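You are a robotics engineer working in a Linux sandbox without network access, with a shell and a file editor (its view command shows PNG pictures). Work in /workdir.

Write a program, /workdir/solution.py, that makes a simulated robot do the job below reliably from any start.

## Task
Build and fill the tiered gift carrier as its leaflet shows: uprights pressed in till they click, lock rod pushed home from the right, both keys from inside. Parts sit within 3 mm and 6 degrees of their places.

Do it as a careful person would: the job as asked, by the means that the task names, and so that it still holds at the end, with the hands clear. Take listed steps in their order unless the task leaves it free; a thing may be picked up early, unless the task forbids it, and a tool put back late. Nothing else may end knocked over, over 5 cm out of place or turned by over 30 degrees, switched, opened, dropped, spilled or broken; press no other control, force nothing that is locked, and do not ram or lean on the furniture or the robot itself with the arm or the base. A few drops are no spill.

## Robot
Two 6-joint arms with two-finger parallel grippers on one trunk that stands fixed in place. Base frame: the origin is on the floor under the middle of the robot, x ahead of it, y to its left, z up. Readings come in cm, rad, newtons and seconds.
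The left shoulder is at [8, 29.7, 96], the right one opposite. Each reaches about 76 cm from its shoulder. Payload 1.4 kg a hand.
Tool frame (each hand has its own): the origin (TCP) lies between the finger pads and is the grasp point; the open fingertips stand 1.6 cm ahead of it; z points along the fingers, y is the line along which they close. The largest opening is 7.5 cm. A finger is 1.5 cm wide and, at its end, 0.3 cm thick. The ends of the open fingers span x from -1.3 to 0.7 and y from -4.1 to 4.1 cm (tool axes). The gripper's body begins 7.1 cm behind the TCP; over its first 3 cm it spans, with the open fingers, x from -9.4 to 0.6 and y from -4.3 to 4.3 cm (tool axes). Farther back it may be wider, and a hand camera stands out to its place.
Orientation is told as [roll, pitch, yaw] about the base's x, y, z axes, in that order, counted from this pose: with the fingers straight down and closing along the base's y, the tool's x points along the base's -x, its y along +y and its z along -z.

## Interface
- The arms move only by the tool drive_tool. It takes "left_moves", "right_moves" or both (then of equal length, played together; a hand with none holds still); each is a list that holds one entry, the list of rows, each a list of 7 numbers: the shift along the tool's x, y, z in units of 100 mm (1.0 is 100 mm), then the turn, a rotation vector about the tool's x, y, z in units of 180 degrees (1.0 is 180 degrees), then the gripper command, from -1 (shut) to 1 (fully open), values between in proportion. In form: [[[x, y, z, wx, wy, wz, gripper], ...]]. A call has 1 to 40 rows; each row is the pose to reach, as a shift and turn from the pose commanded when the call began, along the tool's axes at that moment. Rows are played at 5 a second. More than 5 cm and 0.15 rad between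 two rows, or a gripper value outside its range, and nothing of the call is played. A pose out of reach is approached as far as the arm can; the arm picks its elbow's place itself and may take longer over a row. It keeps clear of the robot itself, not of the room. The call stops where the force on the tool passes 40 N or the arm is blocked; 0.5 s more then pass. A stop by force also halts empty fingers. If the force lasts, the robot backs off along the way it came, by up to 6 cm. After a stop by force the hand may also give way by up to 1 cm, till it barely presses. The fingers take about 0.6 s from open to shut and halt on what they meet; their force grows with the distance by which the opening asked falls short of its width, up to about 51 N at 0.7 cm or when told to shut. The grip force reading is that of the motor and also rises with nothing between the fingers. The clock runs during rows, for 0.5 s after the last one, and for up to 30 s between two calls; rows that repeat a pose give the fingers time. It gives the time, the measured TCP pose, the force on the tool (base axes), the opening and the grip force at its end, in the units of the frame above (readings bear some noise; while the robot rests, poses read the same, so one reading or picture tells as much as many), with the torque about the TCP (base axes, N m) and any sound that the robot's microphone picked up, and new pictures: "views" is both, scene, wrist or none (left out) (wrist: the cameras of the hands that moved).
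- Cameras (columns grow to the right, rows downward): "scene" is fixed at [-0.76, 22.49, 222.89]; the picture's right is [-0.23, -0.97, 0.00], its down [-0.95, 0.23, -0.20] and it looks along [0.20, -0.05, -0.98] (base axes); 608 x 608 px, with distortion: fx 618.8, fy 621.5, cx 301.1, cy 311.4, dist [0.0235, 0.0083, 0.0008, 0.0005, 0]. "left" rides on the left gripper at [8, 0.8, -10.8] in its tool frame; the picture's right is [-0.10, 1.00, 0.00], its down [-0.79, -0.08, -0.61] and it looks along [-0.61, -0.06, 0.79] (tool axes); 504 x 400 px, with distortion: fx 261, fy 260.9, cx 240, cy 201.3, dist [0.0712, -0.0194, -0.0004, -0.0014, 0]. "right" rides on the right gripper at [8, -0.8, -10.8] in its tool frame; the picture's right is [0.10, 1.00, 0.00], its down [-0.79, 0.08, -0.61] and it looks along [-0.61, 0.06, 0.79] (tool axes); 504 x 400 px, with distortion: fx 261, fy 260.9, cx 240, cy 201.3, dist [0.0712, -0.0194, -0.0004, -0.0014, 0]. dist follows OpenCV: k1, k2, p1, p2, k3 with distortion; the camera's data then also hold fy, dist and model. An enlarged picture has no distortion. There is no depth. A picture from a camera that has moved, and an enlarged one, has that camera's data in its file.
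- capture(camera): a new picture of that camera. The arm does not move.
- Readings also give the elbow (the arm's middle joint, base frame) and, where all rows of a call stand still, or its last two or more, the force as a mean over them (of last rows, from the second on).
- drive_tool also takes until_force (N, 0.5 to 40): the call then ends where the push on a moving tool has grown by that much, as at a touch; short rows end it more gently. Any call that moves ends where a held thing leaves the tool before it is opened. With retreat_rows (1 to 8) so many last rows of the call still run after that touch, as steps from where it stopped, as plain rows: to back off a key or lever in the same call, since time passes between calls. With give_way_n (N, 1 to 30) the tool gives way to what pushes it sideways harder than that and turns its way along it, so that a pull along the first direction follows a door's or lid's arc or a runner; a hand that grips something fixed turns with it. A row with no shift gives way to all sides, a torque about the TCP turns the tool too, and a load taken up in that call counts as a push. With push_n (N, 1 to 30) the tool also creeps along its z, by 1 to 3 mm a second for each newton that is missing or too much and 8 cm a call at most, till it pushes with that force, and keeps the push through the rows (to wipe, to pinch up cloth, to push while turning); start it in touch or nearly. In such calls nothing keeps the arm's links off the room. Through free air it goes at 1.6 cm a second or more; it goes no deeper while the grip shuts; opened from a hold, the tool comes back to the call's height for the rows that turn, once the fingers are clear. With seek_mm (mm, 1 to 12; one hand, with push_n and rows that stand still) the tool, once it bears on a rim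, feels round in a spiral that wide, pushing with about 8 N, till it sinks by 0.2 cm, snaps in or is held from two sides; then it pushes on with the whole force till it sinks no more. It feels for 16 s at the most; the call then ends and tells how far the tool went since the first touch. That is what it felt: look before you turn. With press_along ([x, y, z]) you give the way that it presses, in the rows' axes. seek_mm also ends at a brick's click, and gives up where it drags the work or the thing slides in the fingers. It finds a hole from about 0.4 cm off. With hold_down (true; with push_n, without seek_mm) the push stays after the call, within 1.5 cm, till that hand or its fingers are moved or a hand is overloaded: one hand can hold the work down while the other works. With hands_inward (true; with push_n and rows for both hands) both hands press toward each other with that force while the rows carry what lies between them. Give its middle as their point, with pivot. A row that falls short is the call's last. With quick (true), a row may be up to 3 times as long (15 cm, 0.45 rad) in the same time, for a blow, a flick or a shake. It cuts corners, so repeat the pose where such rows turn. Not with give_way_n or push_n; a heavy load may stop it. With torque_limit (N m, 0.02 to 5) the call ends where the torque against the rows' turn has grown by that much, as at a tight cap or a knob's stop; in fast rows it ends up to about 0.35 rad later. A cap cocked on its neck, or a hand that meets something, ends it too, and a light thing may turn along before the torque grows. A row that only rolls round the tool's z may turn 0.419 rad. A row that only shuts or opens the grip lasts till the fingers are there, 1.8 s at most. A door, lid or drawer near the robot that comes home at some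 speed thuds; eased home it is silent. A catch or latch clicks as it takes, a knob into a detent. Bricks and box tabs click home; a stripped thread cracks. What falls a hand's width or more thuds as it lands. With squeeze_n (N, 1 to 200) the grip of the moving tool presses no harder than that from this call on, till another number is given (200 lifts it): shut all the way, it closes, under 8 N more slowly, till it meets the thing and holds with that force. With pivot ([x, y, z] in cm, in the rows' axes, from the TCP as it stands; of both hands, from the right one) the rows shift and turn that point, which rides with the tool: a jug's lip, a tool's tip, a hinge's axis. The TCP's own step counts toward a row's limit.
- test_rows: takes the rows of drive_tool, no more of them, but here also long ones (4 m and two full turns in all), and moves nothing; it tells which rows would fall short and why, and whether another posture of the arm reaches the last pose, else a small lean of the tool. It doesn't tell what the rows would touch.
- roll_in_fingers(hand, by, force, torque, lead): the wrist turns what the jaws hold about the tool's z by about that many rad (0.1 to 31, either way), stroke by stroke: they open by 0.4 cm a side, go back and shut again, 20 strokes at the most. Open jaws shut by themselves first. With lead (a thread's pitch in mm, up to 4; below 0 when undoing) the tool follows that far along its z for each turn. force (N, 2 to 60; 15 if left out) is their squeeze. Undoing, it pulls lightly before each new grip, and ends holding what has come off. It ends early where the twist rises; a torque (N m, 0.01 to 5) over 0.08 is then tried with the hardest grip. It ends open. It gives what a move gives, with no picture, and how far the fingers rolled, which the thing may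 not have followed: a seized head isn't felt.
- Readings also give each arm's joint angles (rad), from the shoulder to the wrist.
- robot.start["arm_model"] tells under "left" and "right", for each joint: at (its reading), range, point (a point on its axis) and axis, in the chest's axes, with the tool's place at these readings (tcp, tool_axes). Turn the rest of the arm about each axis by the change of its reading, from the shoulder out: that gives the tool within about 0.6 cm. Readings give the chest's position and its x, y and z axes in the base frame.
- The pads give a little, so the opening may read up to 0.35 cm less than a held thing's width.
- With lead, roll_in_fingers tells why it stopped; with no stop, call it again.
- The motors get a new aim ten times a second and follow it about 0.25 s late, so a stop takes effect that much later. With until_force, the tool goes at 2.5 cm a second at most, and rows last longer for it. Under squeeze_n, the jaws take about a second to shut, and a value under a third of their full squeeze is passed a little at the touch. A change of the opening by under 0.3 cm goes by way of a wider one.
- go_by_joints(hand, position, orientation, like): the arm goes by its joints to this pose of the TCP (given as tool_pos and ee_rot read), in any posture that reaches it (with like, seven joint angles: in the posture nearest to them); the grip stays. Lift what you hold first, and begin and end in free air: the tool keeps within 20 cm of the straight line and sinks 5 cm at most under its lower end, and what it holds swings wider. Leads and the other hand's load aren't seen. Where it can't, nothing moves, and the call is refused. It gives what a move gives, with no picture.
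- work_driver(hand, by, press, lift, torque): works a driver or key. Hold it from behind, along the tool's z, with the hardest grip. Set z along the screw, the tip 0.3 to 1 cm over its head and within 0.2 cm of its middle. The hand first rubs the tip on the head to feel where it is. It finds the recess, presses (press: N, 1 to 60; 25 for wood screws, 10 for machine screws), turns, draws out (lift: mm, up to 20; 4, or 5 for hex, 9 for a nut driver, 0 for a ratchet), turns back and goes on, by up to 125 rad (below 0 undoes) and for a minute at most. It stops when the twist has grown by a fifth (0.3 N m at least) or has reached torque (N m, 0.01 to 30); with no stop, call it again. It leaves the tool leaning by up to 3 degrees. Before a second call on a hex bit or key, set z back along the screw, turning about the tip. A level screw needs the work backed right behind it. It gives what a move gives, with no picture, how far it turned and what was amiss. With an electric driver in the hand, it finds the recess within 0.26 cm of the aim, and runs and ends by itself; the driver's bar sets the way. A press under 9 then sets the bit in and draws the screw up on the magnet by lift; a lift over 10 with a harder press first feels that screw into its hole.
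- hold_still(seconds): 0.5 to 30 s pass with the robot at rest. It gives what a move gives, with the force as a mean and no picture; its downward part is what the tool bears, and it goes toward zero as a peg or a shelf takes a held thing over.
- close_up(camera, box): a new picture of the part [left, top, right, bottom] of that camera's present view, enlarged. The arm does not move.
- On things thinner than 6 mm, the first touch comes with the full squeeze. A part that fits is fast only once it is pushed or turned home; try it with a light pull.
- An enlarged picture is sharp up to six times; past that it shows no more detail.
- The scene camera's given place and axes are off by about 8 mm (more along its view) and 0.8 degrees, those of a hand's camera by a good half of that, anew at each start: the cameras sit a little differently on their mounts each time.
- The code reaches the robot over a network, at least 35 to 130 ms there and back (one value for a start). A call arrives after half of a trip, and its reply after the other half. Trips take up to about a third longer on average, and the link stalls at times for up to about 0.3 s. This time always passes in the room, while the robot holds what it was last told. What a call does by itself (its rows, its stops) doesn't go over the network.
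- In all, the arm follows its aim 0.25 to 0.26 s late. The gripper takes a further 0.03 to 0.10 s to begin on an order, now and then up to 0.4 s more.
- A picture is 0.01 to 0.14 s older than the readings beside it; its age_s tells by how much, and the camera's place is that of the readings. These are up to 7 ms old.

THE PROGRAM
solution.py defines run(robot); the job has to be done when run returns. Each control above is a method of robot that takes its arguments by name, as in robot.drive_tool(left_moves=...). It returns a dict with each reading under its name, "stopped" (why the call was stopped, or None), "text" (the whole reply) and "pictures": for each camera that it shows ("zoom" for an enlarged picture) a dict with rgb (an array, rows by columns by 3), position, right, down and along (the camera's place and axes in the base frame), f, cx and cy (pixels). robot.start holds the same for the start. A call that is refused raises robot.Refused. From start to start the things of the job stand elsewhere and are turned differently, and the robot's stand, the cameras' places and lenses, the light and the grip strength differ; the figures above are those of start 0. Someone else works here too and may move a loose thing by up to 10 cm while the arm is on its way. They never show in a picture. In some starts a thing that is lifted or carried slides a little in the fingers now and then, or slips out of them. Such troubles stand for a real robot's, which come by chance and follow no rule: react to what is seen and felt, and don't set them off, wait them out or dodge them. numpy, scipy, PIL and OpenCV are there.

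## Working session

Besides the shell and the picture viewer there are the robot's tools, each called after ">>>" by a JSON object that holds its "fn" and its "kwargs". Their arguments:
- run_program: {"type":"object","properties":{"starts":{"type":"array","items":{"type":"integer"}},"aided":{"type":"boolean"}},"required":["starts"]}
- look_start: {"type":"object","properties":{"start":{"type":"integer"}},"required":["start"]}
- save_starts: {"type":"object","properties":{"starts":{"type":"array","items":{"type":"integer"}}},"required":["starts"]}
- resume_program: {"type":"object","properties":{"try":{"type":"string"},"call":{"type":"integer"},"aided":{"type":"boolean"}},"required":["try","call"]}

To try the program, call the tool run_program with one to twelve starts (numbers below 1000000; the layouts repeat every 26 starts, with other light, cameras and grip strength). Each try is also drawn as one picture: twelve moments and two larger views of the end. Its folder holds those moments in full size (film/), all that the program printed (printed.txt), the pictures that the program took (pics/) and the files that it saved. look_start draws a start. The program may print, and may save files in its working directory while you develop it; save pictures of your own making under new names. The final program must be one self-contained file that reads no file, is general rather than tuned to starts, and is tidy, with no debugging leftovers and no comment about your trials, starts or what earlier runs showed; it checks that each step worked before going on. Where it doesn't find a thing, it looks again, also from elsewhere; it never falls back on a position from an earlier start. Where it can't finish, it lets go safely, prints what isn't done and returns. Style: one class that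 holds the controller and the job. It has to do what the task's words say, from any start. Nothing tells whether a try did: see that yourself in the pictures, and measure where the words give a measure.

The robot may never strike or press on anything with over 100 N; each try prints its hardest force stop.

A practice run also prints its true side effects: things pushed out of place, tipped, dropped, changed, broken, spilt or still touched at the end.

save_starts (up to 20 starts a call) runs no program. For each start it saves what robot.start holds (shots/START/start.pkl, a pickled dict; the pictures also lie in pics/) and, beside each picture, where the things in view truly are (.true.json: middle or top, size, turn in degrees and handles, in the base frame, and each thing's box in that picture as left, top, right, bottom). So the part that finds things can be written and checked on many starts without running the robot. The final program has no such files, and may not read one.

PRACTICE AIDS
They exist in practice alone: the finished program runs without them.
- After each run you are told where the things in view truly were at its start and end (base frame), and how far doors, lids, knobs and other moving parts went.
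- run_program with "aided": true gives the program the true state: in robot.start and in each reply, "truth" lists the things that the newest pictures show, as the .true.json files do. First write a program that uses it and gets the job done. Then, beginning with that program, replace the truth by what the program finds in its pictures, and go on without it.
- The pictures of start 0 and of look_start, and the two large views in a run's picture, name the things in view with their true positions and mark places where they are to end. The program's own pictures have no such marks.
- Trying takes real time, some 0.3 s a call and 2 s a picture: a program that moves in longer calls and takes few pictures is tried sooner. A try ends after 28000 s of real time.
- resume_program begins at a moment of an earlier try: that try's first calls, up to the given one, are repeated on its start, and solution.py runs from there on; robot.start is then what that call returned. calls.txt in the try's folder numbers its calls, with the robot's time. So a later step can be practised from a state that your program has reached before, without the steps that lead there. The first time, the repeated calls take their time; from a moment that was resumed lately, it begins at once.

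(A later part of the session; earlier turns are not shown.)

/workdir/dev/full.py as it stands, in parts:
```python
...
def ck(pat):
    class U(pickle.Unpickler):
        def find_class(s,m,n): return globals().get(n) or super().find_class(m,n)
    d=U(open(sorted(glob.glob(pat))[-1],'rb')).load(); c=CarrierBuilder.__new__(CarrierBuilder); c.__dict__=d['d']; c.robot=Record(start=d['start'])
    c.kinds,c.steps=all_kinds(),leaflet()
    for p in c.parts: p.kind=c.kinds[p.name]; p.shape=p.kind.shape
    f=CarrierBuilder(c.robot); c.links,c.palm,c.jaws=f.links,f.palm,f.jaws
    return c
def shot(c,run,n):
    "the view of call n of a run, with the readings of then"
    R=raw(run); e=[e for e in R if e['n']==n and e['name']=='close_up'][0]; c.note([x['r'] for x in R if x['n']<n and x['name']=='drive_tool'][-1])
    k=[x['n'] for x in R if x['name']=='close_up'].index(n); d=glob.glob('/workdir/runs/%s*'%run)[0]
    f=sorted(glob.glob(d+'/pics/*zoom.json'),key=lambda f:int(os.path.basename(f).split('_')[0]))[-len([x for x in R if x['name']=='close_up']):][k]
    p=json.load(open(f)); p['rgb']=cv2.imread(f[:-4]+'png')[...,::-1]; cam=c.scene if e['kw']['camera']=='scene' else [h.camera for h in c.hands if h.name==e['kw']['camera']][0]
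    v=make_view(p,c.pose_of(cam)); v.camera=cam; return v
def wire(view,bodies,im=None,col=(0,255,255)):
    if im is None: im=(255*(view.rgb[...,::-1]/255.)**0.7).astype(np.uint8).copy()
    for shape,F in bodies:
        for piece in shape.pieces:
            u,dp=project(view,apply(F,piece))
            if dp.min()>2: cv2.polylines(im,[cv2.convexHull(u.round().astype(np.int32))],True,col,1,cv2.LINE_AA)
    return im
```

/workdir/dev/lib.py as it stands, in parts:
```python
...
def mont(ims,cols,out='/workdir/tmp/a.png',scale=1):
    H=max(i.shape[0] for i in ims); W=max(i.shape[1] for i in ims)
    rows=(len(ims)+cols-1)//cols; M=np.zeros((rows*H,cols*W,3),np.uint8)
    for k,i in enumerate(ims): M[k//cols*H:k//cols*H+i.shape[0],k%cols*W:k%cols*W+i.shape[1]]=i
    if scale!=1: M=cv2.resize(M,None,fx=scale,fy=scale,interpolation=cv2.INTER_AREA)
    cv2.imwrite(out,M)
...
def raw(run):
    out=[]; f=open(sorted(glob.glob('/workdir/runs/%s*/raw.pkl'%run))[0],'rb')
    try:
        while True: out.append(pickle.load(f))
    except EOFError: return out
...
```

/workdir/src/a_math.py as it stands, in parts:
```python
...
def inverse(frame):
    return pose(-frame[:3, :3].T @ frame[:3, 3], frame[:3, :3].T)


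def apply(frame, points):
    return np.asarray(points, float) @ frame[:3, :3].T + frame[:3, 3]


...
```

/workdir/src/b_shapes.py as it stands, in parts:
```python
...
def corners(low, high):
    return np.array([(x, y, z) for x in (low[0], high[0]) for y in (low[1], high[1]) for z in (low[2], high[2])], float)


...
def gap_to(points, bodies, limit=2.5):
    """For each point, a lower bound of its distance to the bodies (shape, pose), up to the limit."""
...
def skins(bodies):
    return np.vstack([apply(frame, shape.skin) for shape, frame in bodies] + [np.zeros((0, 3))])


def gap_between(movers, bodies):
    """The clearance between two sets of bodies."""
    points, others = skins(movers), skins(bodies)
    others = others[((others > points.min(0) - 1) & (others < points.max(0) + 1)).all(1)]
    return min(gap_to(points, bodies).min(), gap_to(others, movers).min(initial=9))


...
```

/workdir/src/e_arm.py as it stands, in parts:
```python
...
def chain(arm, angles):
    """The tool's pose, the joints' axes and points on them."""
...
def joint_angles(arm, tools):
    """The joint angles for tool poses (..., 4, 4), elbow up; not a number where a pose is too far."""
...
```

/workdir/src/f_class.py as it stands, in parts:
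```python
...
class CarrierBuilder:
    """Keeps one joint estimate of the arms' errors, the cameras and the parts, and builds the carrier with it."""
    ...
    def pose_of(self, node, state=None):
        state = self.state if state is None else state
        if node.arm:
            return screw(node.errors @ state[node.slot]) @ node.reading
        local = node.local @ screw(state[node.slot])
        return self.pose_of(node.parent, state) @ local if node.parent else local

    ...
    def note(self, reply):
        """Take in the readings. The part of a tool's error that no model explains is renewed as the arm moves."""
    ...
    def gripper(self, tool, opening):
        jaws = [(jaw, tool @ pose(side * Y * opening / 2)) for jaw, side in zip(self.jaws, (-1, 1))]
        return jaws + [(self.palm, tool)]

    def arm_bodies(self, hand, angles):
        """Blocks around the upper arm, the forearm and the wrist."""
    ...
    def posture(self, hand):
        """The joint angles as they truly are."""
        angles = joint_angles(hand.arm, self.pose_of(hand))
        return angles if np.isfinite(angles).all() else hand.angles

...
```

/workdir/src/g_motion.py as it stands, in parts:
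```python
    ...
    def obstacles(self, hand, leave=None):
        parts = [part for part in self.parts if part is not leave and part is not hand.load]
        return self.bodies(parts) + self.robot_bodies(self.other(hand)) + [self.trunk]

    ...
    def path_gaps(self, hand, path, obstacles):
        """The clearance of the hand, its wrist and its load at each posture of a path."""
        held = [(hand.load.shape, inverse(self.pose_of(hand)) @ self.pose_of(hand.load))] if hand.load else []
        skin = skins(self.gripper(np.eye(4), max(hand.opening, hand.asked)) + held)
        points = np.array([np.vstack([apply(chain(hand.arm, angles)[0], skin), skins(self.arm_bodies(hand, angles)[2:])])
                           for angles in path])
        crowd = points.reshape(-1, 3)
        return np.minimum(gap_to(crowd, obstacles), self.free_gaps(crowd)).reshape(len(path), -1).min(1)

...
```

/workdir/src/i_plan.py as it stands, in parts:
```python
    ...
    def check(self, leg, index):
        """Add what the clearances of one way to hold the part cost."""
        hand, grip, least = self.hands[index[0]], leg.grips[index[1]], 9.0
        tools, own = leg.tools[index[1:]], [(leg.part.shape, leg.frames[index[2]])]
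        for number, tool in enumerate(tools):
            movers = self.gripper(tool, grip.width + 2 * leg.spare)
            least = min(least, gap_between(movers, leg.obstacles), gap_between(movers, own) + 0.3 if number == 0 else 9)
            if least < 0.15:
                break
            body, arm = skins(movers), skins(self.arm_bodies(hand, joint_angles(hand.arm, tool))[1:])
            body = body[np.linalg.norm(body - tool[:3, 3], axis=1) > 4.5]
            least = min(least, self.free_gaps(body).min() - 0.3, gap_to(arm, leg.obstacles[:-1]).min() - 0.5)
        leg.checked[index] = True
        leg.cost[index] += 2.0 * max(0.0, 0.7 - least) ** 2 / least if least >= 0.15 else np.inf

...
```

```bash
cd /workdir && cat dev/addon.py dev/conf.py mk.sh sm lg dev/full.py dev/lib.py tmp/t15.py; ls runs
```

```text
# development add-on: logging, overlays, checkpoints (never part of the final program)
import glob,pickle,time,os,sys,traceback,json
np.set_printoptions(precision=2,suppress=True,linewidth=190)
_lib=open('/workdir/dev/lib.py').read().split('\n',2)[2]; exec(_lib); np.set_printoptions(precision=2,suppress=True,linewidth=190)
LOG=open('log.txt','a',buffering=1); T0=time.time()
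RAW=open('raw.pkl','ab')
def log(*a): print(*a,file=LOG)
class Spy:
    def __init__(s,robot,n=0): s.r=robot; s.n=n; s.start=robot.start; s.Refused=robot.Refused; s.last=s.arm=robot.start; s.time=robot.start['time']
    def __getattr__(s,name):
        f=getattr(s.r,name)
        def call(**kw):
            s.n+=1; s.last=f(**kw); s.time=s.last.get('time',s.time)
            if 'left_tool_pos' in s.last: s.arm=s.last
            pickle.dump(dict(n=s.n,name=name,kw=kw,r={k:v for k,v in s.last.items() if k!='pictures'},cams={k:camera_frame(p) for k,p in (s.last.get('pictures') or {}).items()}),RAW); RAW.flush()
            return s.last
        return call
def f3(v): return '['+' '.join('%.2f'%x for x in np.ravel(v))+']'
def rel(F): return f3(F[:3,3])+f3(turn_of(F)/DEG)
class Dev(CarrierBuilder):
    depth=0
    def say(s,*a): log('%4d %6.1f %4.0f '%(s.robot.n,s.robot.time,time.time()-T0)+'  '*s.depth+' '.join(map(str,a)))
    def play(s,hand,aims,opening=None,**o):
        r0=hand.reading; a0=hand.aim; ok=CarrierBuilder.play(s,hand,aims,opening,**o); R=s.robot.last
        pickle.dump(dict(n=s.robot.n,name='aim',hand=hand.name,aim=hand.aim,a0=a0,r0=r0,reading=hand.reading,q=hand.angles,load=hand.load and hand.load.name,rows=len(aims)),RAW)
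        extra=[l for l in R['text'].split('\n') if not l.startswith(('time','left','right','chest'))]
        s.say('mv',hand.name[0],len(aims),'cmd',f3(aims[-1][:3,3]-a0[:3,3]),'got',f3(hand.reading[:3,3]-r0[:3,3]),'lead',f3(hand.aim[:3,3]-hand.reading[:3,3]),'F',np.round(R[hand.name+'_contact_force'],1),'op %.2f/%.2f'%(hand.opening,hand.asked),','.join(o),' | '.join(extra)[:170],s.off(hand))
        return ok
    def off(s,hand):
        a=getattr(s,'adv',None)
        if not a: return ''
        tool,point=a; B=s.pose_of(s.base)[:3,:3].T
        return 'nose'+f3(B@(apply(s.pose_of(hand),point)-apply(tool,point)))+f3(B@turn_of(s.pose_of(hand)[:3,:3]@tool[:3,:3].T)/DEG)
    def see(s,view,nodes,*a,**k):
        t=time.time(); before=[inverse(s.pose_of(view.camera))@s.pose_of(n) for n in nodes]
        CarrierBuilder.see(s,view,nodes,*a,**k)
        txt=' '.join('%s:%.2f/%d(%.1f)'%(getattr(n,'name','jaw'),n.match,n.amount,10*np.linalg.norm(apply(b,n.shape.middle)-apply(inverse(view.frame)@s.pose_of(n),n.shape.middle))) for n,b in zip(nodes,before) if n.amount)
        s.say('see',view.camera.name,'f%d'%view.f,'%.1fs'%(time.time()-t),txt)
        known=[p for p in s.parts if p.known and not any(p is n for n in nodes)]
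        im=draw(view,s.bodies(list(nodes)+known),[b for h in s.hands for b in s.robot_bodies(h)] if hasattr(nodes[0],'name') else [])
        cv2.putText(im,'%d %s'%(s.robot.n,view.camera.name),(4,16),0,0.55,(0,255,255),2)
        cv2.imwrite('v%04d.jpg'%view.n,im)
    def picture(s,camera,points=None):
        before=[h.reading for h in s.hands]; view=CarrierBuilder.picture(s,camera,points); view.n=s.robot.n
        if camera.parent:
            d=apart(camera.parent.reading@camera.local,camera_frame(s.robot.last['pictures']['zoom']))
            if d[0]>0.35: s.say('DRIFT %.2f %.2f'%(d[0],d[1]/DEG))
        if s.robot.last.get('truth'): s.truth=s.robot.last['truth']
        return view
    def true_rel(s,part):
        T=[t for t in getattr(s,'truth',[])]; b=[t for t in T if t['name']=='carrier base']
        return T,b
    def save(s,tag):
        s.note(s.robot.hold_still(seconds=0.5))
        robot=s.robot; s.robot=None; reply=getattr(s,'reply',None); s.reply=None
        pickle.dump(dict(d=s.__dict__,n=robot.n,start={k:v for k,v in robot.start.items()}),open('ck_%04d_%s.pkl'%(robot.n,tag),'wb')); s.robot=robot; s.reply=reply
        open('/workdir/dev/index.txt','a').write(json.dumps([robot.time,robot.arm['left_tool_pos'],robot.arm['right_tool_pos'],os.path.abspath('ck_%04d_%s.pkl'%(robot.n,tag))])+'\n')
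def wrap(name):
    def method(s,*a,**k):
        args=[getattr(x,'name',None) or (getattr(x,'part',None) and x.part.name) or (f3(x[:3,3]) if getattr(x,'shape',0)==(4,4) else '') for x in a]
        s.say('>'+name,*args); s.depth+=1
        if name=='advance': s.adv=(a[1],a[3] if len(a)>3 else (0,0,0))
        try: r=getattr(CarrierBuilder,name)(s,*a,**k)
        except Setback as e: s.say('SETBACK',e); raise
        finally:
            s.depth-=1
            if name=='advance': s.adv=None
        if name=='plan': s.say('plan',r and (r.hand.name,'cost %.2f'%r.cost,'staged' if r.staged else '','w',r.grip.width,'z',f3(r.pick[:3,2])))
        elif r is not None and name not in QUIET: s.say('<'+name,r if not isinstance(r,float) else '%.2f'%r)
        if name in AFTER: AFTER[name](s,*a)
        return r
    setattr(Dev,name,method)
def after_line(s,hand,place,*a):
    part=hand.load; s.say('off',rel(inverse(place)@inverse(s.pose_of(s.base))@s.pose_of(part)),'held',rel(inverse(s.pose_of(hand))@s.pose_of(part)))
def after_do(s,step):
    near=min((p for p in s.parts if p.name==step.kind),key=lambda p:apart(s.pose_of(p),s.pose_of(s.base)@step.place)[0])
    F=min((inverse(step.place@t)@inverse(s.pose_of(s.base))@s.pose_of(near) for t in near.kind.twins),key=lambda F:np.linalg.norm(turn_of(F)))
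    s.say('DONE',step.name,rel(F)); print(s.robot.n,'%.0fs'%(time.time()-T0),step.name,rel(F))
AFTER=dict(line_up=after_line,do=after_do); QUIET=('travel','park')
exec(open('/workdir/dev/conf.py').read())
for _n in WRAP:
    if hasattr(CarrierBuilder,_n): wrap(_n)
def run(robot):
    st=robot.start
    if st['time']>0:
        rows=[json.loads(l) for l in open('/workdir/dev/index.txt')]
        path=[r[3] for r in rows if abs(r[0]-st['time'])<0.3 and np.abs(np.r_[r[1],r[2]]-np.r_[st['left_tool_pos'],st['right_tool_pos']]).max()<0.08][-1]
        ck=pickle.load(open(path,'rb')); c=Dev.__new__(Dev); c.__dict__=ck['d']; c.robot=Spy(robot,ck['n']); c.robot.start=ck['start']; c.depth=0
        refresh(c); c.note(st); log('resumed',path)
    else:
        c=Dev(Spy(robot)); c.done=-1
    try: main(c)
    except Exception: traceback.print_exc(file=LOG); print(traceback.format_exc()[-600:])
def refresh(c):
    c.kinds,c.steps=all_kinds(),leaflet()
    for p in c.parts: p.kind=c.kinds[p.name]; p.shape=p.kind.shape
WRAP='survey overview scan take plan withdraw let_go set_down advance snap_in line_up insert do park travel find'.split()
STOP=16
def main(c):
    if c.done<0: c.survey(); c.done=0; c.save('survey')
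    while c.done<min(STOP,len(c.steps)):
        c.do(c.steps[c.done]); c.done+=1; c.save('s%d'%c.done)
#!/bin/bash
# mk.sh -> development build; mk.sh final -> the plain program
cd /workdir; cat src/[a-z]_*.py > solution.py
[ "$1" = final ] || printf "\n\nexec(compile(open('/workdir/dev/addon.py').read(), 'addon', 'exec'))\n" >> solution.py
python3 -m pyflakes solution.py 2>/dev/null; python3 -c "compile(open('solution.py').read(),'s','exec')"; wc -l solution.py
#!/bin/bash
# sm run : one line a step
r=$(ls -d /workdir/runs/$1* | tail -1); python3 - $r/log.txt <<'PY'
import sys,re
out=[];adv=None
for l in open(sys.argv[1]):
    w=l.split()
    if not w or not w[0].isdigit():
        if 'Error' in l or 'Setback' in l: out.append('\n'+l.strip()[:150])
        continue
    n=int(w[0]); t=' '.join(w[3:])
    if t.startswith('>do'): out.append('\n%d %s:'%(n,t[4:]))
    elif t.startswith('plan'): out.append('NOPLAN' if 'None' in t else re.sub(r"plan \('(.)\w+', 'cost ([\d.]+)', '(\w?)\w*', 'w', ([\d.]+).*",r"\1\2\3/w\4",t))
    elif t.startswith('>advance'): adv=n
    elif t.startswith('<advance'): out.append('a%d(%s)'%(n-adv,w[4]))
    elif t.startswith('SETBACK'):
        if not out[-1].startswith('!'): out.append('!%d %s!'%(n,t[8:]))
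    elif t.startswith('DONE'): out.append('= '+t[t.index('['):].replace('0.','.')+' %ss'%w[2])
    elif t.startswith(('>push','>observe','>recover','>locate','>set_down','>overview','NOTE')): out.append(t.split()[0] if not t.startswith('NOTE') else t)
    if 'leant' in t and out[-1]!='LEANT': out.append('LEANT')
    if 'heard' in t: out.append('~'+re.search(r'heard: (\w+)',t).group(1))
    if 'stopped' in t: out.append('STOP%d'%n)
print(' '.join(out))
PY
#!/bin/bash
# lg [run] from to : compact log
r=$(ls -d /workdir/runs/$1* | tail -1); awk -v a=${2:-0} -v b=${3:-99999} '($1+0>=a && $1+0<=b) || $1+0==0' $r/log.txt | sed -E 's/^ *([0-9]+) +[0-9.]+ +([0-9]+) +/\1 /; s/ +/ /g; s/0\.([0-9][0-9])/.\1/g' | cut -c1-${W:-210}
exec(open('/workdir/dev/lib.py').read())
exec(compile(''.join(open(f).read() for f in sorted(glob.glob('/workdir/src/[f-z]_*.py'))),'class','exec'))
import json
def ck(pat):
    class U(pickle.Unpickler):
        def find_class(s,m,n): return globals().get(n) or super().find_class(m,n)
    d=U(open(sorted(glob.glob(pat))[-1],'rb')).load(); c=CarrierBuilder.__new__(CarrierBuilder); c.__dict__=d['d']; c.robot=Record(start=d['start'])
    c.kinds,c.steps=all_kinds(),leaflet()
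    for p in c.parts: p.kind=c.kinds[p.name]; p.shape=p.kind.shape
    f=CarrierBuilder(c.robot); c.links,c.palm,c.jaws=f.links,f.palm,f.jaws
    return c
def shot(c,run,n):
    "the view of call n of a run, with the readings of then"
    R=raw(run); e=[e for e in R if e['n']==n and e['name']=='close_up'][0]; c.note([x['r'] for x in R if x['n']<n and x['name']=='drive_tool'][-1])
    k=[x['n'] for x in R if x['name']=='close_up'].index(n); d=glob.glob('/workdir/runs/%s*'%run)[0]
    f=sorted(glob.glob(d+'/pics/*zoom.json'),key=lambda f:int(os.path.basename(f).split('_')[0]))[-len([x for x in R if x['name']=='close_up']):][k]
    p=json.load(open(f)); p['rgb']=cv2.imread(f[:-4]+'png')[...,::-1]; cam=c.scene if e['kw']['camera']=='scene' else [h.camera for h in c.hands if h.name==e['kw']['camera']][0]
    v=make_view(p,c.pose_of(cam)); v.camera=cam; return v
def wire(view,bodies,im=None,col=(0,255,255)):
    if im is None: im=(255*(view.rgb[...,::-1]/255.)**0.7).astype(np.uint8).copy()
    for shape,F in bodies:
        for piece in shape.pieces:
            u,dp=project(view,apply(F,piece))
            if dp.min()>2: cv2.polylines(im,[cv2.convexHull(u.round().astype(np.int32))],True,col,1,cv2.LINE_AA)
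    return im
import glob,pickle,time,os
for _f in sorted(glob.glob('/workdir/src/[a-e]_*.py')): exec(compile(open(_f).read(),_f,'exec'))
np.set_printoptions(precision=3,suppress=True,linewidth=170)
def load(pat): return pickle.load(open(sorted(glob.glob(pat))[0],'rb'))
def draw(view,bodies,others=(),col=(0,255,0),im=None,s=1,res=True):
    if im is None:
        im=(255*(view.rgb[...,::-1]/255.)**0.7).astype(np.uint8)
        im=cv2.resize(im,None,fx=s,fy=s,interpolation=cv2.INTER_CUBIC) if s!=1 else im.copy()
    e=visible_edges(view,bodies,others) if bodies else None
    if e is None or len(e.owner)==0: return im
    st,tr=edge_steps(view,e,1.5)
    for u,a,b in zip(e.pixels,st,tr):
        c=col if (not res or (abs(a)<1.5 and b>0.5)) else (0,0,255)
        cv2.circle(im,tuple(np.round(((u+0.5)*s-0.5)*16).astype(int)),12,c,-1,cv2.LINE_AA,4)
    return im
def mont(ims,cols,out='/workdir/tmp/a.png',scale=1):
    H=max(i.shape[0] for i in ims); W=max(i.shape[1] for i in ims)
    rows=(len(ims)+cols-1)//cols; M=np.zeros((rows*H,cols*W,3),np.uint8)
    for k,i in enumerate(ims): M[k//cols*H:k//cols*H+i.shape[0],k%cols*W:k%cols*W+i.shape[1]]=i
    if scale!=1: M=cv2.resize(M,None,fx=scale,fy=scale,interpolation=cv2.INTER_AREA)
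    cv2.imwrite(out,M)
def from_truth(t):
    x,y,z=t['centre']; a=t['yaw']*DEG; n=t['name']; z0=t['foot_top_z'][0]
    k={'carrier base':'base','round-welled tray':'round','slotted tray':'slotted','little tea tin':'tin','wrapped tea finger':'finger','carrier lid':'lid','lock rod':'rod','carrier handle bar':'bar','brass handle key':'key','carrier upright':'upright'}.get(n)
    if k is None: return None
    F=flat(x,y,z0,a)
    if k=='rod': F=flat(x,y,z,a)@pose((0,0,0),turn(-Y*1.35*DEG))@pose((8.75,0,0))
    if k=='key': F=F@pose((-0.45,0,0))
    if k=='upright': F=flat(x,y,z,a)@pose((0,0,0),turn(Y*math.pi/2))@pose((0,0,-8.15))
    return k,F
def tool_pose(r,h): return pose(r[h+'_tool_pos'],Rotation.from_euler('xyz',r[h+'_ee_rot']).as_matrix()@np.diag([-1.,1,-1]))
def hand_bodies(S,T,op): return [(S['jaw1'],T@pose(Y*op/2)),(S['jaw0'],T@pose(-Y*op/2)),(S['palm'],T)]
def view_of(p): return make_view(p,camera_frame(p))
def raw(run):
    out=[]; f=open(sorted(glob.glob('/workdir/runs/%s*/raw.pkl'%run))[0],'rb')
    try:
        while True: out.append(pickle.load(f))
    except EOFError: return out
def scatter(x,y,c=None,size=230,title=''):
    im=np.full((size,size,3),255,np.uint8); mx,my=np.abs(x).max()*1.05+1e-9,np.abs(y).max()*1.05+1e-9
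    cv2.line(im,(size//2,0),(size//2,size),(200,200,200)); cv2.line(im,(0,size//2),(size,size//2),(200,200,200)); cv2.rectangle(im,(0,0),(size-1,size-1),(0,0,0))
    for k,(a,b) in enumerate(zip(x,y)): cv2.circle(im,(int(size/2*(1+a/mx)),int(size/2*(1-b/my))),2,(0,0,255) if c is not None and c[k] else (160,0,0),-1)
    cv2.putText(im,'%s x%.3g y%.3g'%(title,mx,my),(3,12),0,0.4,(0,0,0)); return im
exec(open('dev/full.py').read())
import sys
for s in map(int,sys.argv[1:]):
    st=pickle.load(open(f'shots/{s}/start.pkl','rb')); c=CarrierBuilder(Record(start=st)); o=pickle.load(open(f'tmp/c{s}.pkl','rb'))
    T=[t for t in map(from_truth,load(f'runs/007_start{s}/s00*.pkl')['truth']) if t]; D=pose(T[0][1][:3,3]-o.pose_of(o.base)[:3,3])
    for p,q in zip(c.parts,o.parts): c.lay(p,D@o.pose_of(q),.1,1)
    c.face_base(); c.fence(); out=[]; t0=time.time()
    for step in c.steps:
        txt=step.kind[:3]+':'
        for n in range(3):
            plans=[p for p in (c.plan(part,step) for part in c.loose(step)) if p]
            if not plans: txt+='NONE'; part=c.loose(step)[0]; break
            p=min(plans,key=lambda p:p.cost); part=p.part
            txt+='%s%.1f'%(p.hand.name[0].upper(),p.cost)
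            if step.kind in('rod','bar','key'): txt+='[w%.1f l%.0f]'%(p.grip.width,abs(math.asin(p.pick[2,1])/DEG))
            if not p.staged: break
            txt+='>'; c.lay(part,p.goal,.1,1)
        c.attach(part,c.base,c.pose_of(c.base)@step.place,.1,1); out.append(txt)
    print(s,c.pose_of(c.base)[:2,3].round(),' '.join(out),'%.0fs'%(time.time()-t0),flush=True)
002_start1
003_start6
004_start4
005_start4
006_start4
007_start0
007_start1
007_start10
007_start11
007_start12
007_start2
007_start3
007_start5
007_start6
007_start7
007_start8
007_start9
008_start4
009_start4
010_start1
011_start1
012_start1
013_start1
014_start1
015_start1
016_start1
```

```bash
cd /workdir && ./lg 016 | head -60; ls runs/016_start1 runs/016_start1/film; cat tmp/t18.py
```

```text
resumed /workdir/runs/015_start1/ck_0173_s4.pkl
173 >do back right tin
173 >plan tin back right tin
173 plan ('left', 'cost .92', '', 'w', 4.18, 'z', '[.42 .69 -.59]')
173 >plan tin back right tin
173 plan ('right', 'cost .91', '', 'w', 4.18, 'z', '[.26 .77 -.59]')
173 >take tin
173 >park left
173 >travel left [4.00 55.00 10.00]
177 mv l 70 cmd [-39.31 65.22 17.93] got [-39.18 65.16 18.64] lead [-.11 -.11 -.18] F [-0.3 0.1 1.3] op 4.86/4.88 
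177 >travel right [31.01 9.49 79.52] 
178 mv r 1 cmd [.00 .00 .00] got [.00 .00 -.01] lead [.12 .01 -.07] F [ 0.5 -0.2 0.6] op 5.15/5.18 
182 mv r 64 cmd [26.83 65.40 -19.54] got [27.12 65.40 -19.34] lead [-.17 .01 -.26] F [ 0.5 -0.8 -1. ] op 5.15/5.18 
183 see right f516 0.2s tin:.86/36(5.3) tin:.81/116(3.5) tin:.92/38(4.9)
184 mv r 4 cmd [.37 2.41 -2.19] got [.14 2.25 -2.32] lead [.05 .17 -.13] F [-1.2 -0.1 0.4] op 5.15/5.18 
185 see right f436 0.1s tin:.98/18(0.8) tin:.90/40(0.4) tin:.88/26(0.7) lid:1.00/8(0.5)
186 mv r 3 cmd [.73 1.74 -.98] got [.84 1.78 -.92] lead [-.06 .13 -.18] F [-1.1 -0.2 0.8] op 5.15/5.18 
187 mv r 1 cmd [-.10 -.05 -.05] got [-.09 .06 -.01] lead [-.07 .02 -.22] F [-0.5 -0.1 -0.1] op 5.15/5.18 
188 mv r 1 cmd [.00 .00 .00] got [-.09 .02 -.09] lead [.02 .00 -.13] F [ 0.7 -0.4 1.2] op 4.06/.00 squeeze_n 
189 mv r 3 cmd [.00 -.02 3.00] got [-.05 -.22 2.28] lead [.07 .20 .59] F [ 1.3 0.9 -0.7] op 4.06/.00 
190 see right f364 0.1s tin:.78/39(0.7) tin:.82/34(0.4) lid:1.00/9(0.4)
190 >insert tin back right tin
190 >travel right [47.51 -13.79 84.30] 
192 mv r 36 cmd [15.74 -27.43 4.23] got [15.62 -27.28 4.72] lead [.19 .05 .10] F [-2.6 -1.9 0.1] op 4.06/.00 
192 >line_up right [3.60 2.60 7.80] 
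193 see right f285 0.4s upright:.98/88(1.4) round:.93/287(1.7) tin:.58/97(2.1) tin:.76/38(0.9) slotted:.98/120(2.1) finger:1.00/12(3.1) finger:.93/10(3.3) finger:.80/22(4.1)
194 see scene f2528 0.6s base:.80/40(0.9) upright:.24/78(0.8) upright:.85/99(1.1) round:.29/104(0.9) tin:.08/55(1.0) slotted:.96/240(0.0) rod:.99/27(0.0) bar:.98/205(0.0)
194 off [.00 .33 -.09][1.86 -.08 .89] held [1.55 .00 2.20][-93.80 -93.72 49.26]
194 >line_up right [3.60 2.60 3.90] 
195 mv r 2 cmd [.19 -.15 -3.84] got [.72 .32 -2.88] lead [-.34 -.42 -.86] F [-0.7 -1.4 0.5] op 4.06/.00 the right forearm leant on something, up to 4 N 
196 see right f269 0.3s base:.11/7(1.8) upright:.97/51(1.8) round:.58/180(1.8) tin:.66/39(1.8) tin:.77/37(0.2)
197 see scene f2569 0.2s base:.94/53(0.2) upright:.35/63(0.3) upright:.92/128(0.1) round:.55/113(0.2) tin:.06/45(0.2) slotted:.92/191(0.1) rod:.99/13(0.1) bar:.98/218(0.0)
197 off [.80 -.20 1.04][.16 -1.67 -.08] held [1.56 .00 2.21][-93.50 -93.50 49.43]
197 >advance right [47.57 -13.81 79.26] 
198 mv r 2 cmd [-.66 -.43 -.35] got [.00 -.12 .08] lead [-1.01 -.72 -1.29] F [-1.6 0.1 1. ] op 4.06/.00 the right forearm leant on something, up to 5 N nose[-.29 .71 2.23][1.30 .97 .01]
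198 <advance 2.23
198 >line_up right [3.60 2.60 3.90] 
199 mv r 1 cmd [-.68 -.31 -1.10] got [-.02 .02 -.08] lead [-1.66 -1.05 -2.32] F [-2.9 0.2 0.4] op 4.06/.00 the right forearm leant on something, up to 8 N 
200 see right f267 0.3s base:.10/5(2.2) upright:.97/50(1.8) round:.57/172(2.2) tin:.88/27(2.6) tin:.81/37(0.4)
201 see scene f2569 0.2s base:.23/50(0.1) upright:.36/63(0.1) upright:.69/126(0.2) round:.14/112(0.1) tin:.05/45(0.1) slotted:.92/200(0.0) rod:.99/16(0.0) bar:.98/215(0.0)
201 off [.66 -.44 1.05][.13 -1.60 -.73] held [1.60 -.01 2.18][-93.13 -93.17 49.66]
201 >advance right [47.46 -13.67 79.27] 
202 mv r 2 cmd [-.77 -.23 -.31] got [-.05 .02 -.11] lead [-2.38 -1.30 -2.52] F [-1.6 -0.4 1.8] op 4.06/.00 the right forearm leant on something, up to 9 N nose[-.18 .74 2.03][1.39 1.32 -.32]
202 <advance 2.03
202 >line_up right [3.60 2.60 3.90] 
203 see right f266 0.3s base:.06/6(0.8) upright:.99/47(0.7) round:.56/169(0.8) tin:.79/24(0.8) tin:.78/37(0.4)
204 see scene f2569 0.2s base:.14/50(0.1) upright:.25/69(0.1) upright:.62/124(0.1) round:.19/115(0.1) tin:.03/49(0.1) slotted:.92/200(0.0) rod:.99/16(0.0) bar:.98/215(0.0)
204 off [.63 -.42 .96][.20 -1.88 -.48] held [1.63 -.02 2.15][-92.92 -93.02 49.71]
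204 >advance right [47.46 -13.63 79.27] 
205 mv r 2 cmd [-.74 -.23 -.29] got [-.10 .01 -.01] lead [-3.02 -1.54 -2.80] F [ 1.2 -1.3 1.4] op 4.06/.00 the right forearm leant on something, up to 9 N nose[-.16 .65 2.05][1.36 1.43 -.73]
205 <advance 2.05
205 >line_up right [3.60 2.60 3.90] 
206 see right f266 0.3s base:.06/7(0.8) upright:.99/46(0.7) round:.41/169(0.8) tin:.72/24(0.8) tin:.77/37(0.2)
207 see scene f2569 0.6s base:.25/52(0.3) upright:.21/69(0.3) upright:.51/125(0.2) round:.17/116(0.3) tin:.03/51(0.3) slotted:.92/197(0.0) rod:.99/13(0.0) bar:.98/215(0.0)
207 off [.59 -.39 .96][.13 -1.97 -.79] held [1.64 -.02 2.13][-92.82 -92.99 49.71]
207 >advance right [47.42 -13.60 79.27] 
208 mv r 1 cmd [-.69 -.25 -.26] got [.06 -.24 .18] lead [-3.77 -1.54 -3.23] F [ 2. -0.3 1.9] op 4.06/.00 the right forearm leant on something, up to 10 N nose[.15 .77 2.26][2.08 .20 -.61]
208 <advance 2.26
208 SETBACK the back right tin does not go in
208 SETBACK the back right tin does not go in
runs/016_start1:
calls.txt
film
film.png
log.txt
pics
printed.txt
raw.pkl
solution.py
v0183.jpg
v0185.jpg
v0190.jpg
v0193.jpg
v0194.jpg
v0196.jpg
v0197.jpg
v0200.jpg
v0201.jpg
v0203.jpg
v0204.jpg
v0206.jpg
v0207.jpg

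runs/016_start1/film:
00_67s.png
01_83s.png
02_105s.png
03_117s.png
04_138s.png
05_154s.png
06_183s.png
07_204s.png
08_230s.png
09_257s.png
10_305s.png
11_337s.png
exec(open('dev/full.py').read())
c=ck('runs/015*/ck_0173*'); ims=[]; print(c.hands[1].arm.axes,c.hands[1].arm.points,c.hands[1].arm.wrist,c.hands[1].arm.tool[:3,3])
for n,h in ((98,0),(160,0),(200,1),(132,0),(139,0),(172,0)):
    v=shot(c,'015',n); im=None
    for H in c.hands: im=wire(v,c.arm_bodies(H,H.angles),im); im=wire(v,c.gripper(c.pose_of(H),H.opening)[2:],im,(255,128,0))
    ims.append(im)
mont(ims,3,scale=0.7)
```

```bash
cd /workdir && cat > tmp/t19.py <<'E'
exec(open('dev/full.py').read())
c=ck('runs/015*/ck_0173*')
R=raw('016'); c.note([x['r'] for x in R if x['n']==195 and x['name']=='drive_tool'][-1])
H=c.hands[1]
B=c.pose_of(c.base)
ups=[p for p in c.parts if p.name=='upright']
print('angles',H.angles,c.posture(H))
for ang in (H.angles,c.posture(H)):
  bodies=c.arm_bodies(H,ang)
  for u in ups:
    top=apply(c.pose_of(u),corners((-.6,-1,17),(.6,1,17.56)))
    print('upright',c.pose_of(u)[:3,3], [round(gap_between([b],c.bodies([u])),2) for b in bodies+c.gripper(c.pose_of(H),4.06)])
    print('   in forearm frame',apply(inverse(bodies[1][1]),top).mean(0),' in wrist frame',apply(inverse(bodies[2][1]),top).mean(0))
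print(np.linalg.norm(np.diff(chain(H.arm,H.angles)[2],axis=0),axis=1))
ims=[]
for n in (194,197):
    v=shot(c,'016',n); im=None
    for H in c.hands: im=wire(v,c.arm_bodies(H,c.posture(H)),im); im=wire(v,c.gripper(c.pose_of(H),H.opening)[2:],im,(255,128,0))
    im=wire(v,c.bodies(ups),im,(0,0,255))
    ims.append(im)
mont(ims,2)
E
python3 tmp/t19.py
```

```text
angles [0.628 0.663 1.801 0.332 2.501 1.213] [0.62  0.685 1.773 0.361 2.508 1.209]
upright [45.066 -2.285 75.804] [np.float64(2.5), np.float64(2.5), np.float64(0.16), np.float64(2.5), np.float64(2.5), np.float64(1.39)]
   in forearm frame [ 0.824 -0.503 37.979]  in wrist frame [ 6.212 -0.505 -3.771]
upright [ 45.977 -19.727  75.761] [np.float64(2.5), np.float64(2.5), np.float64(2.5), np.float64(1.09), np.float64(2.5), np.float64(2.02)]
   in forearm frame [  6.645 -15.1    30.443]  in wrist frame [ -2.763 -15.102  -0.577]
upright [45.066 -2.285 75.804] [np.float64(2.5), np.float64(2.5), np.float64(-0.42), np.float64(2.5), np.float64(2.5), np.float64(1.39)]
   in forearm frame [ 1.035 -0.101 37.406]  in wrist frame [ 6.039 -0.103 -3.231]
upright [ 45.977 -19.727  75.761] [np.float64(2.5), np.float64(2.5), np.float64(2.5), np.float64(1.09), np.float64(2.5), np.float64(2.02)]
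   in forearm frame [  6.736 -14.777  29.933]  in wrist frame [ -2.891 -14.779  -0.287]
[ 4.553 26.398 25.226  8.382  5.3  ]
```

View /workdir/tmp/a.png

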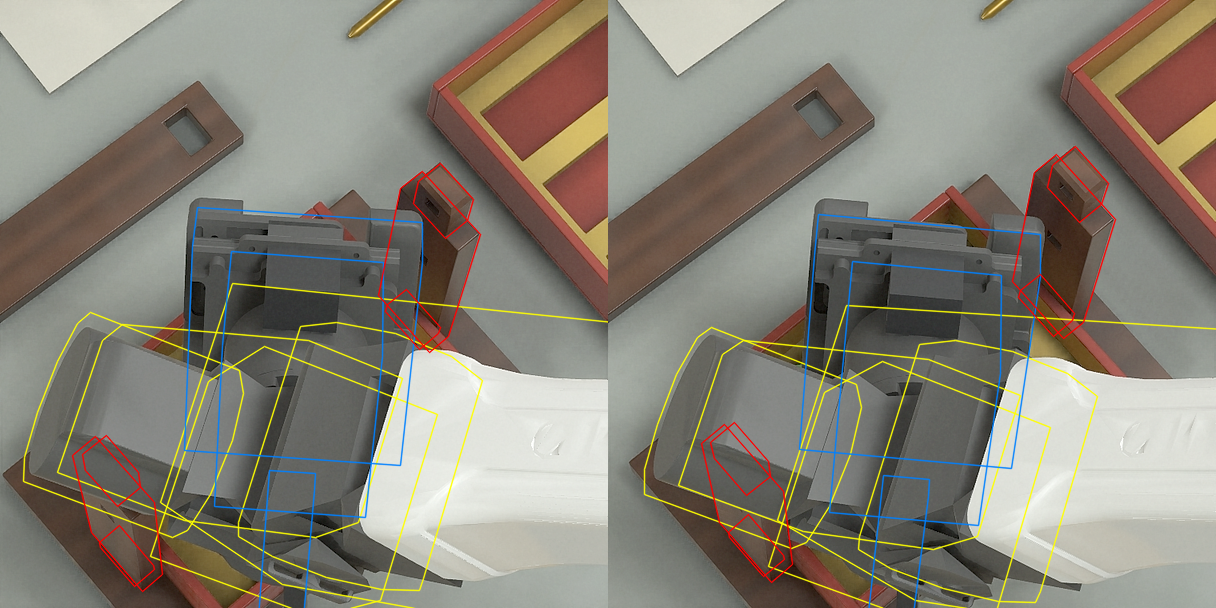

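```bash
cd /workdir && python3 - <<'E'
import re
p='dev/addon.py'; s=open(p).read()
s=s.replace("""    for p in c.parts: p.kind=c.kinds[p.name]; p.shape=p.kind.shape
""","""    for p in c.parts: p.kind=c.kinds[p.name]; p.shape=p.kind.shape
    f=CarrierBuilder(c.robot); c.links,c.palm,c.jaws=f.links,f.palm,f.jaws
    for k,v in f.__dict__.items(): c.__dict__.setdefault(k,v)
    for a,b in zip(c.hands+c.parts,f.hands+f.parts):
        for k,v in b.__dict__.items(): a.__dict__.setdefault(k,v)
""")
open(p,'w').write(s)
p='src/i_plan.py'; s=open(p).read()
s=s.replace("""            body, arm = skins(movers), skins(self.arm_bodies(hand, joint_angles(hand.arm, tool))[1:])
""","""            body, arm = skins(movers), self.arm_bodies(hand, joint_angles(hand.arm, tool))[1:]
""").replace("gap_to(arm, leg.obstacles[:-1]).min() - 0.5)","gap_between(arm, leg.obstacles[:-1]) - 0.9)")
open(p,'w').write(s)
p='src/g_motion.py'; s=open(p).read()
s=s.replace("skins(self.arm_bodies(hand, angles)[2:])])","skins(self.arm_bodies(hand, angles)[2:])])")
open(p,'w').write(s)
E
./mk.sh; (python3 tmp/t15.py 0 1 2 3 5 6 > tmp/o1 & python3 tmp/t15.py 7 8 9 10 11 12 > tmp/o2; wait; cat tmp/o1 tmp/o2)
```

```text
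1489 solution.py
0 [39. 12.] upr:R3.6>R0.4 upr:R4.0>R0.5 rou:L0.7 tin:L1.2 tin:L1.2 tin:L1.2 tin:L1.3 slo:R0.3 fin:L2.4 fin:R2.7 fin:R1.3 lid:L0.2 rod:R0.7[w1.4 l0] bar:L0.4[w3.6 l0] key:L1.8[w1.4 l0] key:R3.3[w1.2 l0] 20s
1 [ 45. -11.] upr:R0.7 upr:R0.5 rou:R0.5 tin:L2.1 tin:R1.3 tin:L1.4 tin:L1.5 slo:R0.4 fin:R2.2 fin:R2.3 fin:R1.0 lid:L0.6 rod:R4.8[w1.4 l7]>R0.6[w1.4 l0] bar:R1.9[w3.6 l5] key:R1.5[w1.4 l0] key:R2.8[w1.2 l0] 12s
2 [39. 14.] upr:L0.9 upr:R3.7>R0.5 rou:L0.7 tin:L1.2 tin:L1.2 tin:L1.2 tin:L1.1 slo:R0.4 fin:R2.6 fin:R5.0 fin:L1.1 lid:L0.2 rod:R0.8[w1.4 l0] bar:L0.5[w3.6 l0] key:L1.9[w1.4 l0] key:R3.6[w1.2 l0] 20s
3 [46.  7.] upr:L0.8 upr:R5.3 rou:L0.6 tin:L0.8 tin:L1.2 tin:L1.2 tin:L1.3 slo:R0.4 fin:R2.3 fin:R2.5 fin:R1.1 lid:L0.3 rod:R4.0[w1.4 l14] bar:L1.1[w3.6 l0] key:L1.6[w1.4 l0] key:R1.6[w1.4 l0] 12s
5 [40.  4.] upr:L0.7 upr:R0.4 rou:L0.3 tin:L1.1 tin:L1.2 tin:L1.1 tin:L1.1 slo:R0.3 fin:R2.3 fin:R4.2 fin:R1.0 lid:L0.3 rod:R1.7[w1.4 l7] bar:L0.4[w3.6 l0] key:R4.6[w1.4 l0]>L1.4[w1.4 l0] key:R1.5[w1.4 l0] 19s
6 [48. -5.] upr:R0.7 upr:R0.4 rou:L0.6 tin:R1.3 tin:L1.3 tin:L1.5 tin:L1.3 slo:R0.4 fin:R2.2 fin:R2.3 fin:R1.0 lid:L0.5 rod:R4.3[w1.4 l14] bar:L3.7[w3.6 l5] key:R1.6[w1.4 l0] key:R1.7[w1.4 l0] 8s
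7 [46. -1.] upr:L0.8 upr:R0.8 rou:L0.4 tin:L0.8 tin:L1.3 tin:L1.3 tin:L1.2 slo:R0.4 fin:R2.3 fin:R2.4 fin:R1.1 lid:L0.4 rod:R1.2[w1.4 l0] bar:L1.3[w3.6 l0] key:R2.9[w1.4 l0] key:R1.5[w1.4 l0] 13s
8 [45.  5.] upr:L0.9 upr:R1.7 rou:L0.4 tin:L0.7 tin:L1.2 tin:L1.2 tin:L1.3 slo:R0.3 fin:R2.3 fin:R2.4 fin:R1.1 lid:L0.3 rod:R4.9[w1.4 l14] bar:L2.0[w3.6 l5] key:R3.7[w1.2 l0] key:R1.5[w1.4 l0] 12s
9 [43. -4.] upr:R0.9 upr:R0.4 rou:L0.3 tin:L1.1 tin:L1.2 tin:L1.2 tin:L1.3 slo:R0.4 fin:R2.3 fin:R2.3 fin:R1.0 lid:L0.4 rod:R4.1[w1.4 l14] bar:L0.5[w3.6 l0] key:R1.5[w1.4 l0] key:R3.1[w1.2 l0] 13s
10 [40. -3.] upr:R0.7 upr:R0.4 rou:L0.3 tin:L1.2 tin:L1.2 tin:L1.2 tin:L1.2 slo:R0.4 fin:R2.3 fin:R2.3 fin:R1.0 lid:L0.3 rod:R1.6[w1.4 l7] bar:R0.6[w3.6 l0] key:R2.9[w1.2 l0] key:R1.6[w1.4 l0] 17s
11 [39. -5.] upr:L0.6 upr:R0.5 rou:L0.3 tin:L1.2 tin:L0.9 tin:L4.4>R4.3>R4.3> tin:L1.2 slo:R0.4 fin:R2.3 fin:R2.9 fin:R0.9 lid:L0.4 rod:R1.6[w1.4 l7] bar:L0.5[w3.6 l0] key:R2.9[w1.2 l0] key:R1.4[w1.4 l0] 29s
12 [43.  9.] upr:R1.5 upr:R0.7 rou:L0.4 tin:L0.6 tin:L1.2 tin:L1.2 tin:L1.2 slo:R0.4 fin:R2.3 fin:R2.3 fin:R1.1 lid:L0.3 rod:R1.9[w1.4 l7] bar:L0.7[w3.6 l0] key:R4.5[w1.2 l0] key:R1.8[w1.4 l0] 15s
```

>>> {"fn": "resume_program", "kwargs": {"try": "015_start1", "call": 173, "aided": true}}

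```text
start 1: the program ran to its end; ended at 674 s after 298 calls; force stops 0; side effects: wk bar1 is still touched; picture: runs/017_start1/film.png
truly, at the start (base frame, cm): carrier base middle [45.4, -11.0, 75.2], turned -87.0 degrees; round-welled tray middle [43.4, 13.0, 76.2], turned -87.0 degrees; slotted tray middle [45.7, -32.9, 76.2], turned 1.0 degrees; little tea tin middle [44.9, 29.5, 75.3], turned -175.0 degrees; little tea tin middle [39.8, 39.4, 75.3], turned -145.0 degrees; little tea tin middle [32.3, 14.2, 75.3], turned -136.0 degrees; little tea tin middle [65.3, 34.8, 75.3], turned -110.0 degrees; wrapped tea finger middle [44.3, -49.9, 75.1], turned -156.0 degrees; wrapped tea finger middle [45.4, -60.3, 75.1], turned -60.0 degrees; wrapped tea finger middle [51.8, -48.3, 75.1], turned -8.0 degrees; carrier lid middle [59.1, 15.5, 75.7], turned -82.0 degrees; lock rod middle [59.7, -37.0, 74.5], turned -86.0 degrees; carrier handle bar middle [59.5, -8.3, 74.6], turned -89.0 degrees; brass handle key middle [36.8, -43.0, 74.8], turned -28.0 degrees; brass handle key middle [29.1, -47.7, 74.8], turned -33.0 degrees; carrier upright middle [31.6, -1.3, 74.6], turned -83.0 degrees
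truly, at the end (base frame, cm): carrier base middle [45.3, -11.0, 75.2], turned -87.0 degrees; round-welled tray middle [45.2, -11.0, 78.1], turned -87.0 degrees; slotted tray middle [45.2, -11.0, 82.0], turned 93.0 degrees; wrapped tea finger middle [44.9, -6.5, 81.8], turned -87.0 degrees; wrapped tea finger middle [45.1, -11.1, 82.1], turned -87.0 degrees; wrapped tea finger middle [45.5, -15.6, 81.8], turned 93.0 degrees; carrier lid middle [59.1, 15.5, 75.7], turned -82.0 degrees; lock rod middle [59.7, -37.0, 74.5], turned -86.0 degrees; carrier handle bar middle [59.5, -8.3, 74.6], turned -89.0 degrees; brass handle key middle [36.8, -43.0, 74.8], turned -28.0 degrees; brass handle key middle [29.1, -47.7, 74.8], turned -33.0 degrees; carrier upright middle [44.8, -2.3, 84.0], turned 93.0 degrees; carrier upright middle [45.8, -19.6, 84.0], turned 93.0 degrees; leaflet middle [75.1, -34.0, 87.3], turned 90.0 degrees; leaflet middle [80.0, 10.3, 87.3], turned -92.0 degrees; long top board middle [35.0, 71.0, 74.6], turned -90.0 degrees
203 45s back right tin [0.09 -0.07 0.10][-0.32 0.21 -0.02]
235 84s front left tin [-0.02 -0.01 0.06][-1.12 -0.10 -0.01]
265 125s front right tin [-0.08 -0.02 0.03][-0.81 -0.00 -0.04]
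306 193s slotted tray [-0.02 0.07 0.00][0.34 0.13 0.05]
332 240s left tea finger [-0.01 -0.04 -0.00][-0.72 -0.03 0.31]
357 288s right tea finger [0.04 -0.18 -0.04][-1.39 -0.38 0.26]
Traceback (most recent call last):
  File "addon", line 92, in run
  File "<string>", line 6, in main
  File "addon", line 63, in method
  File "solution.py", line 1476, in do
    return self.insert(plan, step)
           ~~~~~~~~~~~^^^^^^^^^^^^
  File "addon", line 63, in method
  File "solution.py", line 1462, in insert
    raise Setback(f'the {step.name} does not go in')
<run_path>.Setback: the middle tea finger does not go in
```

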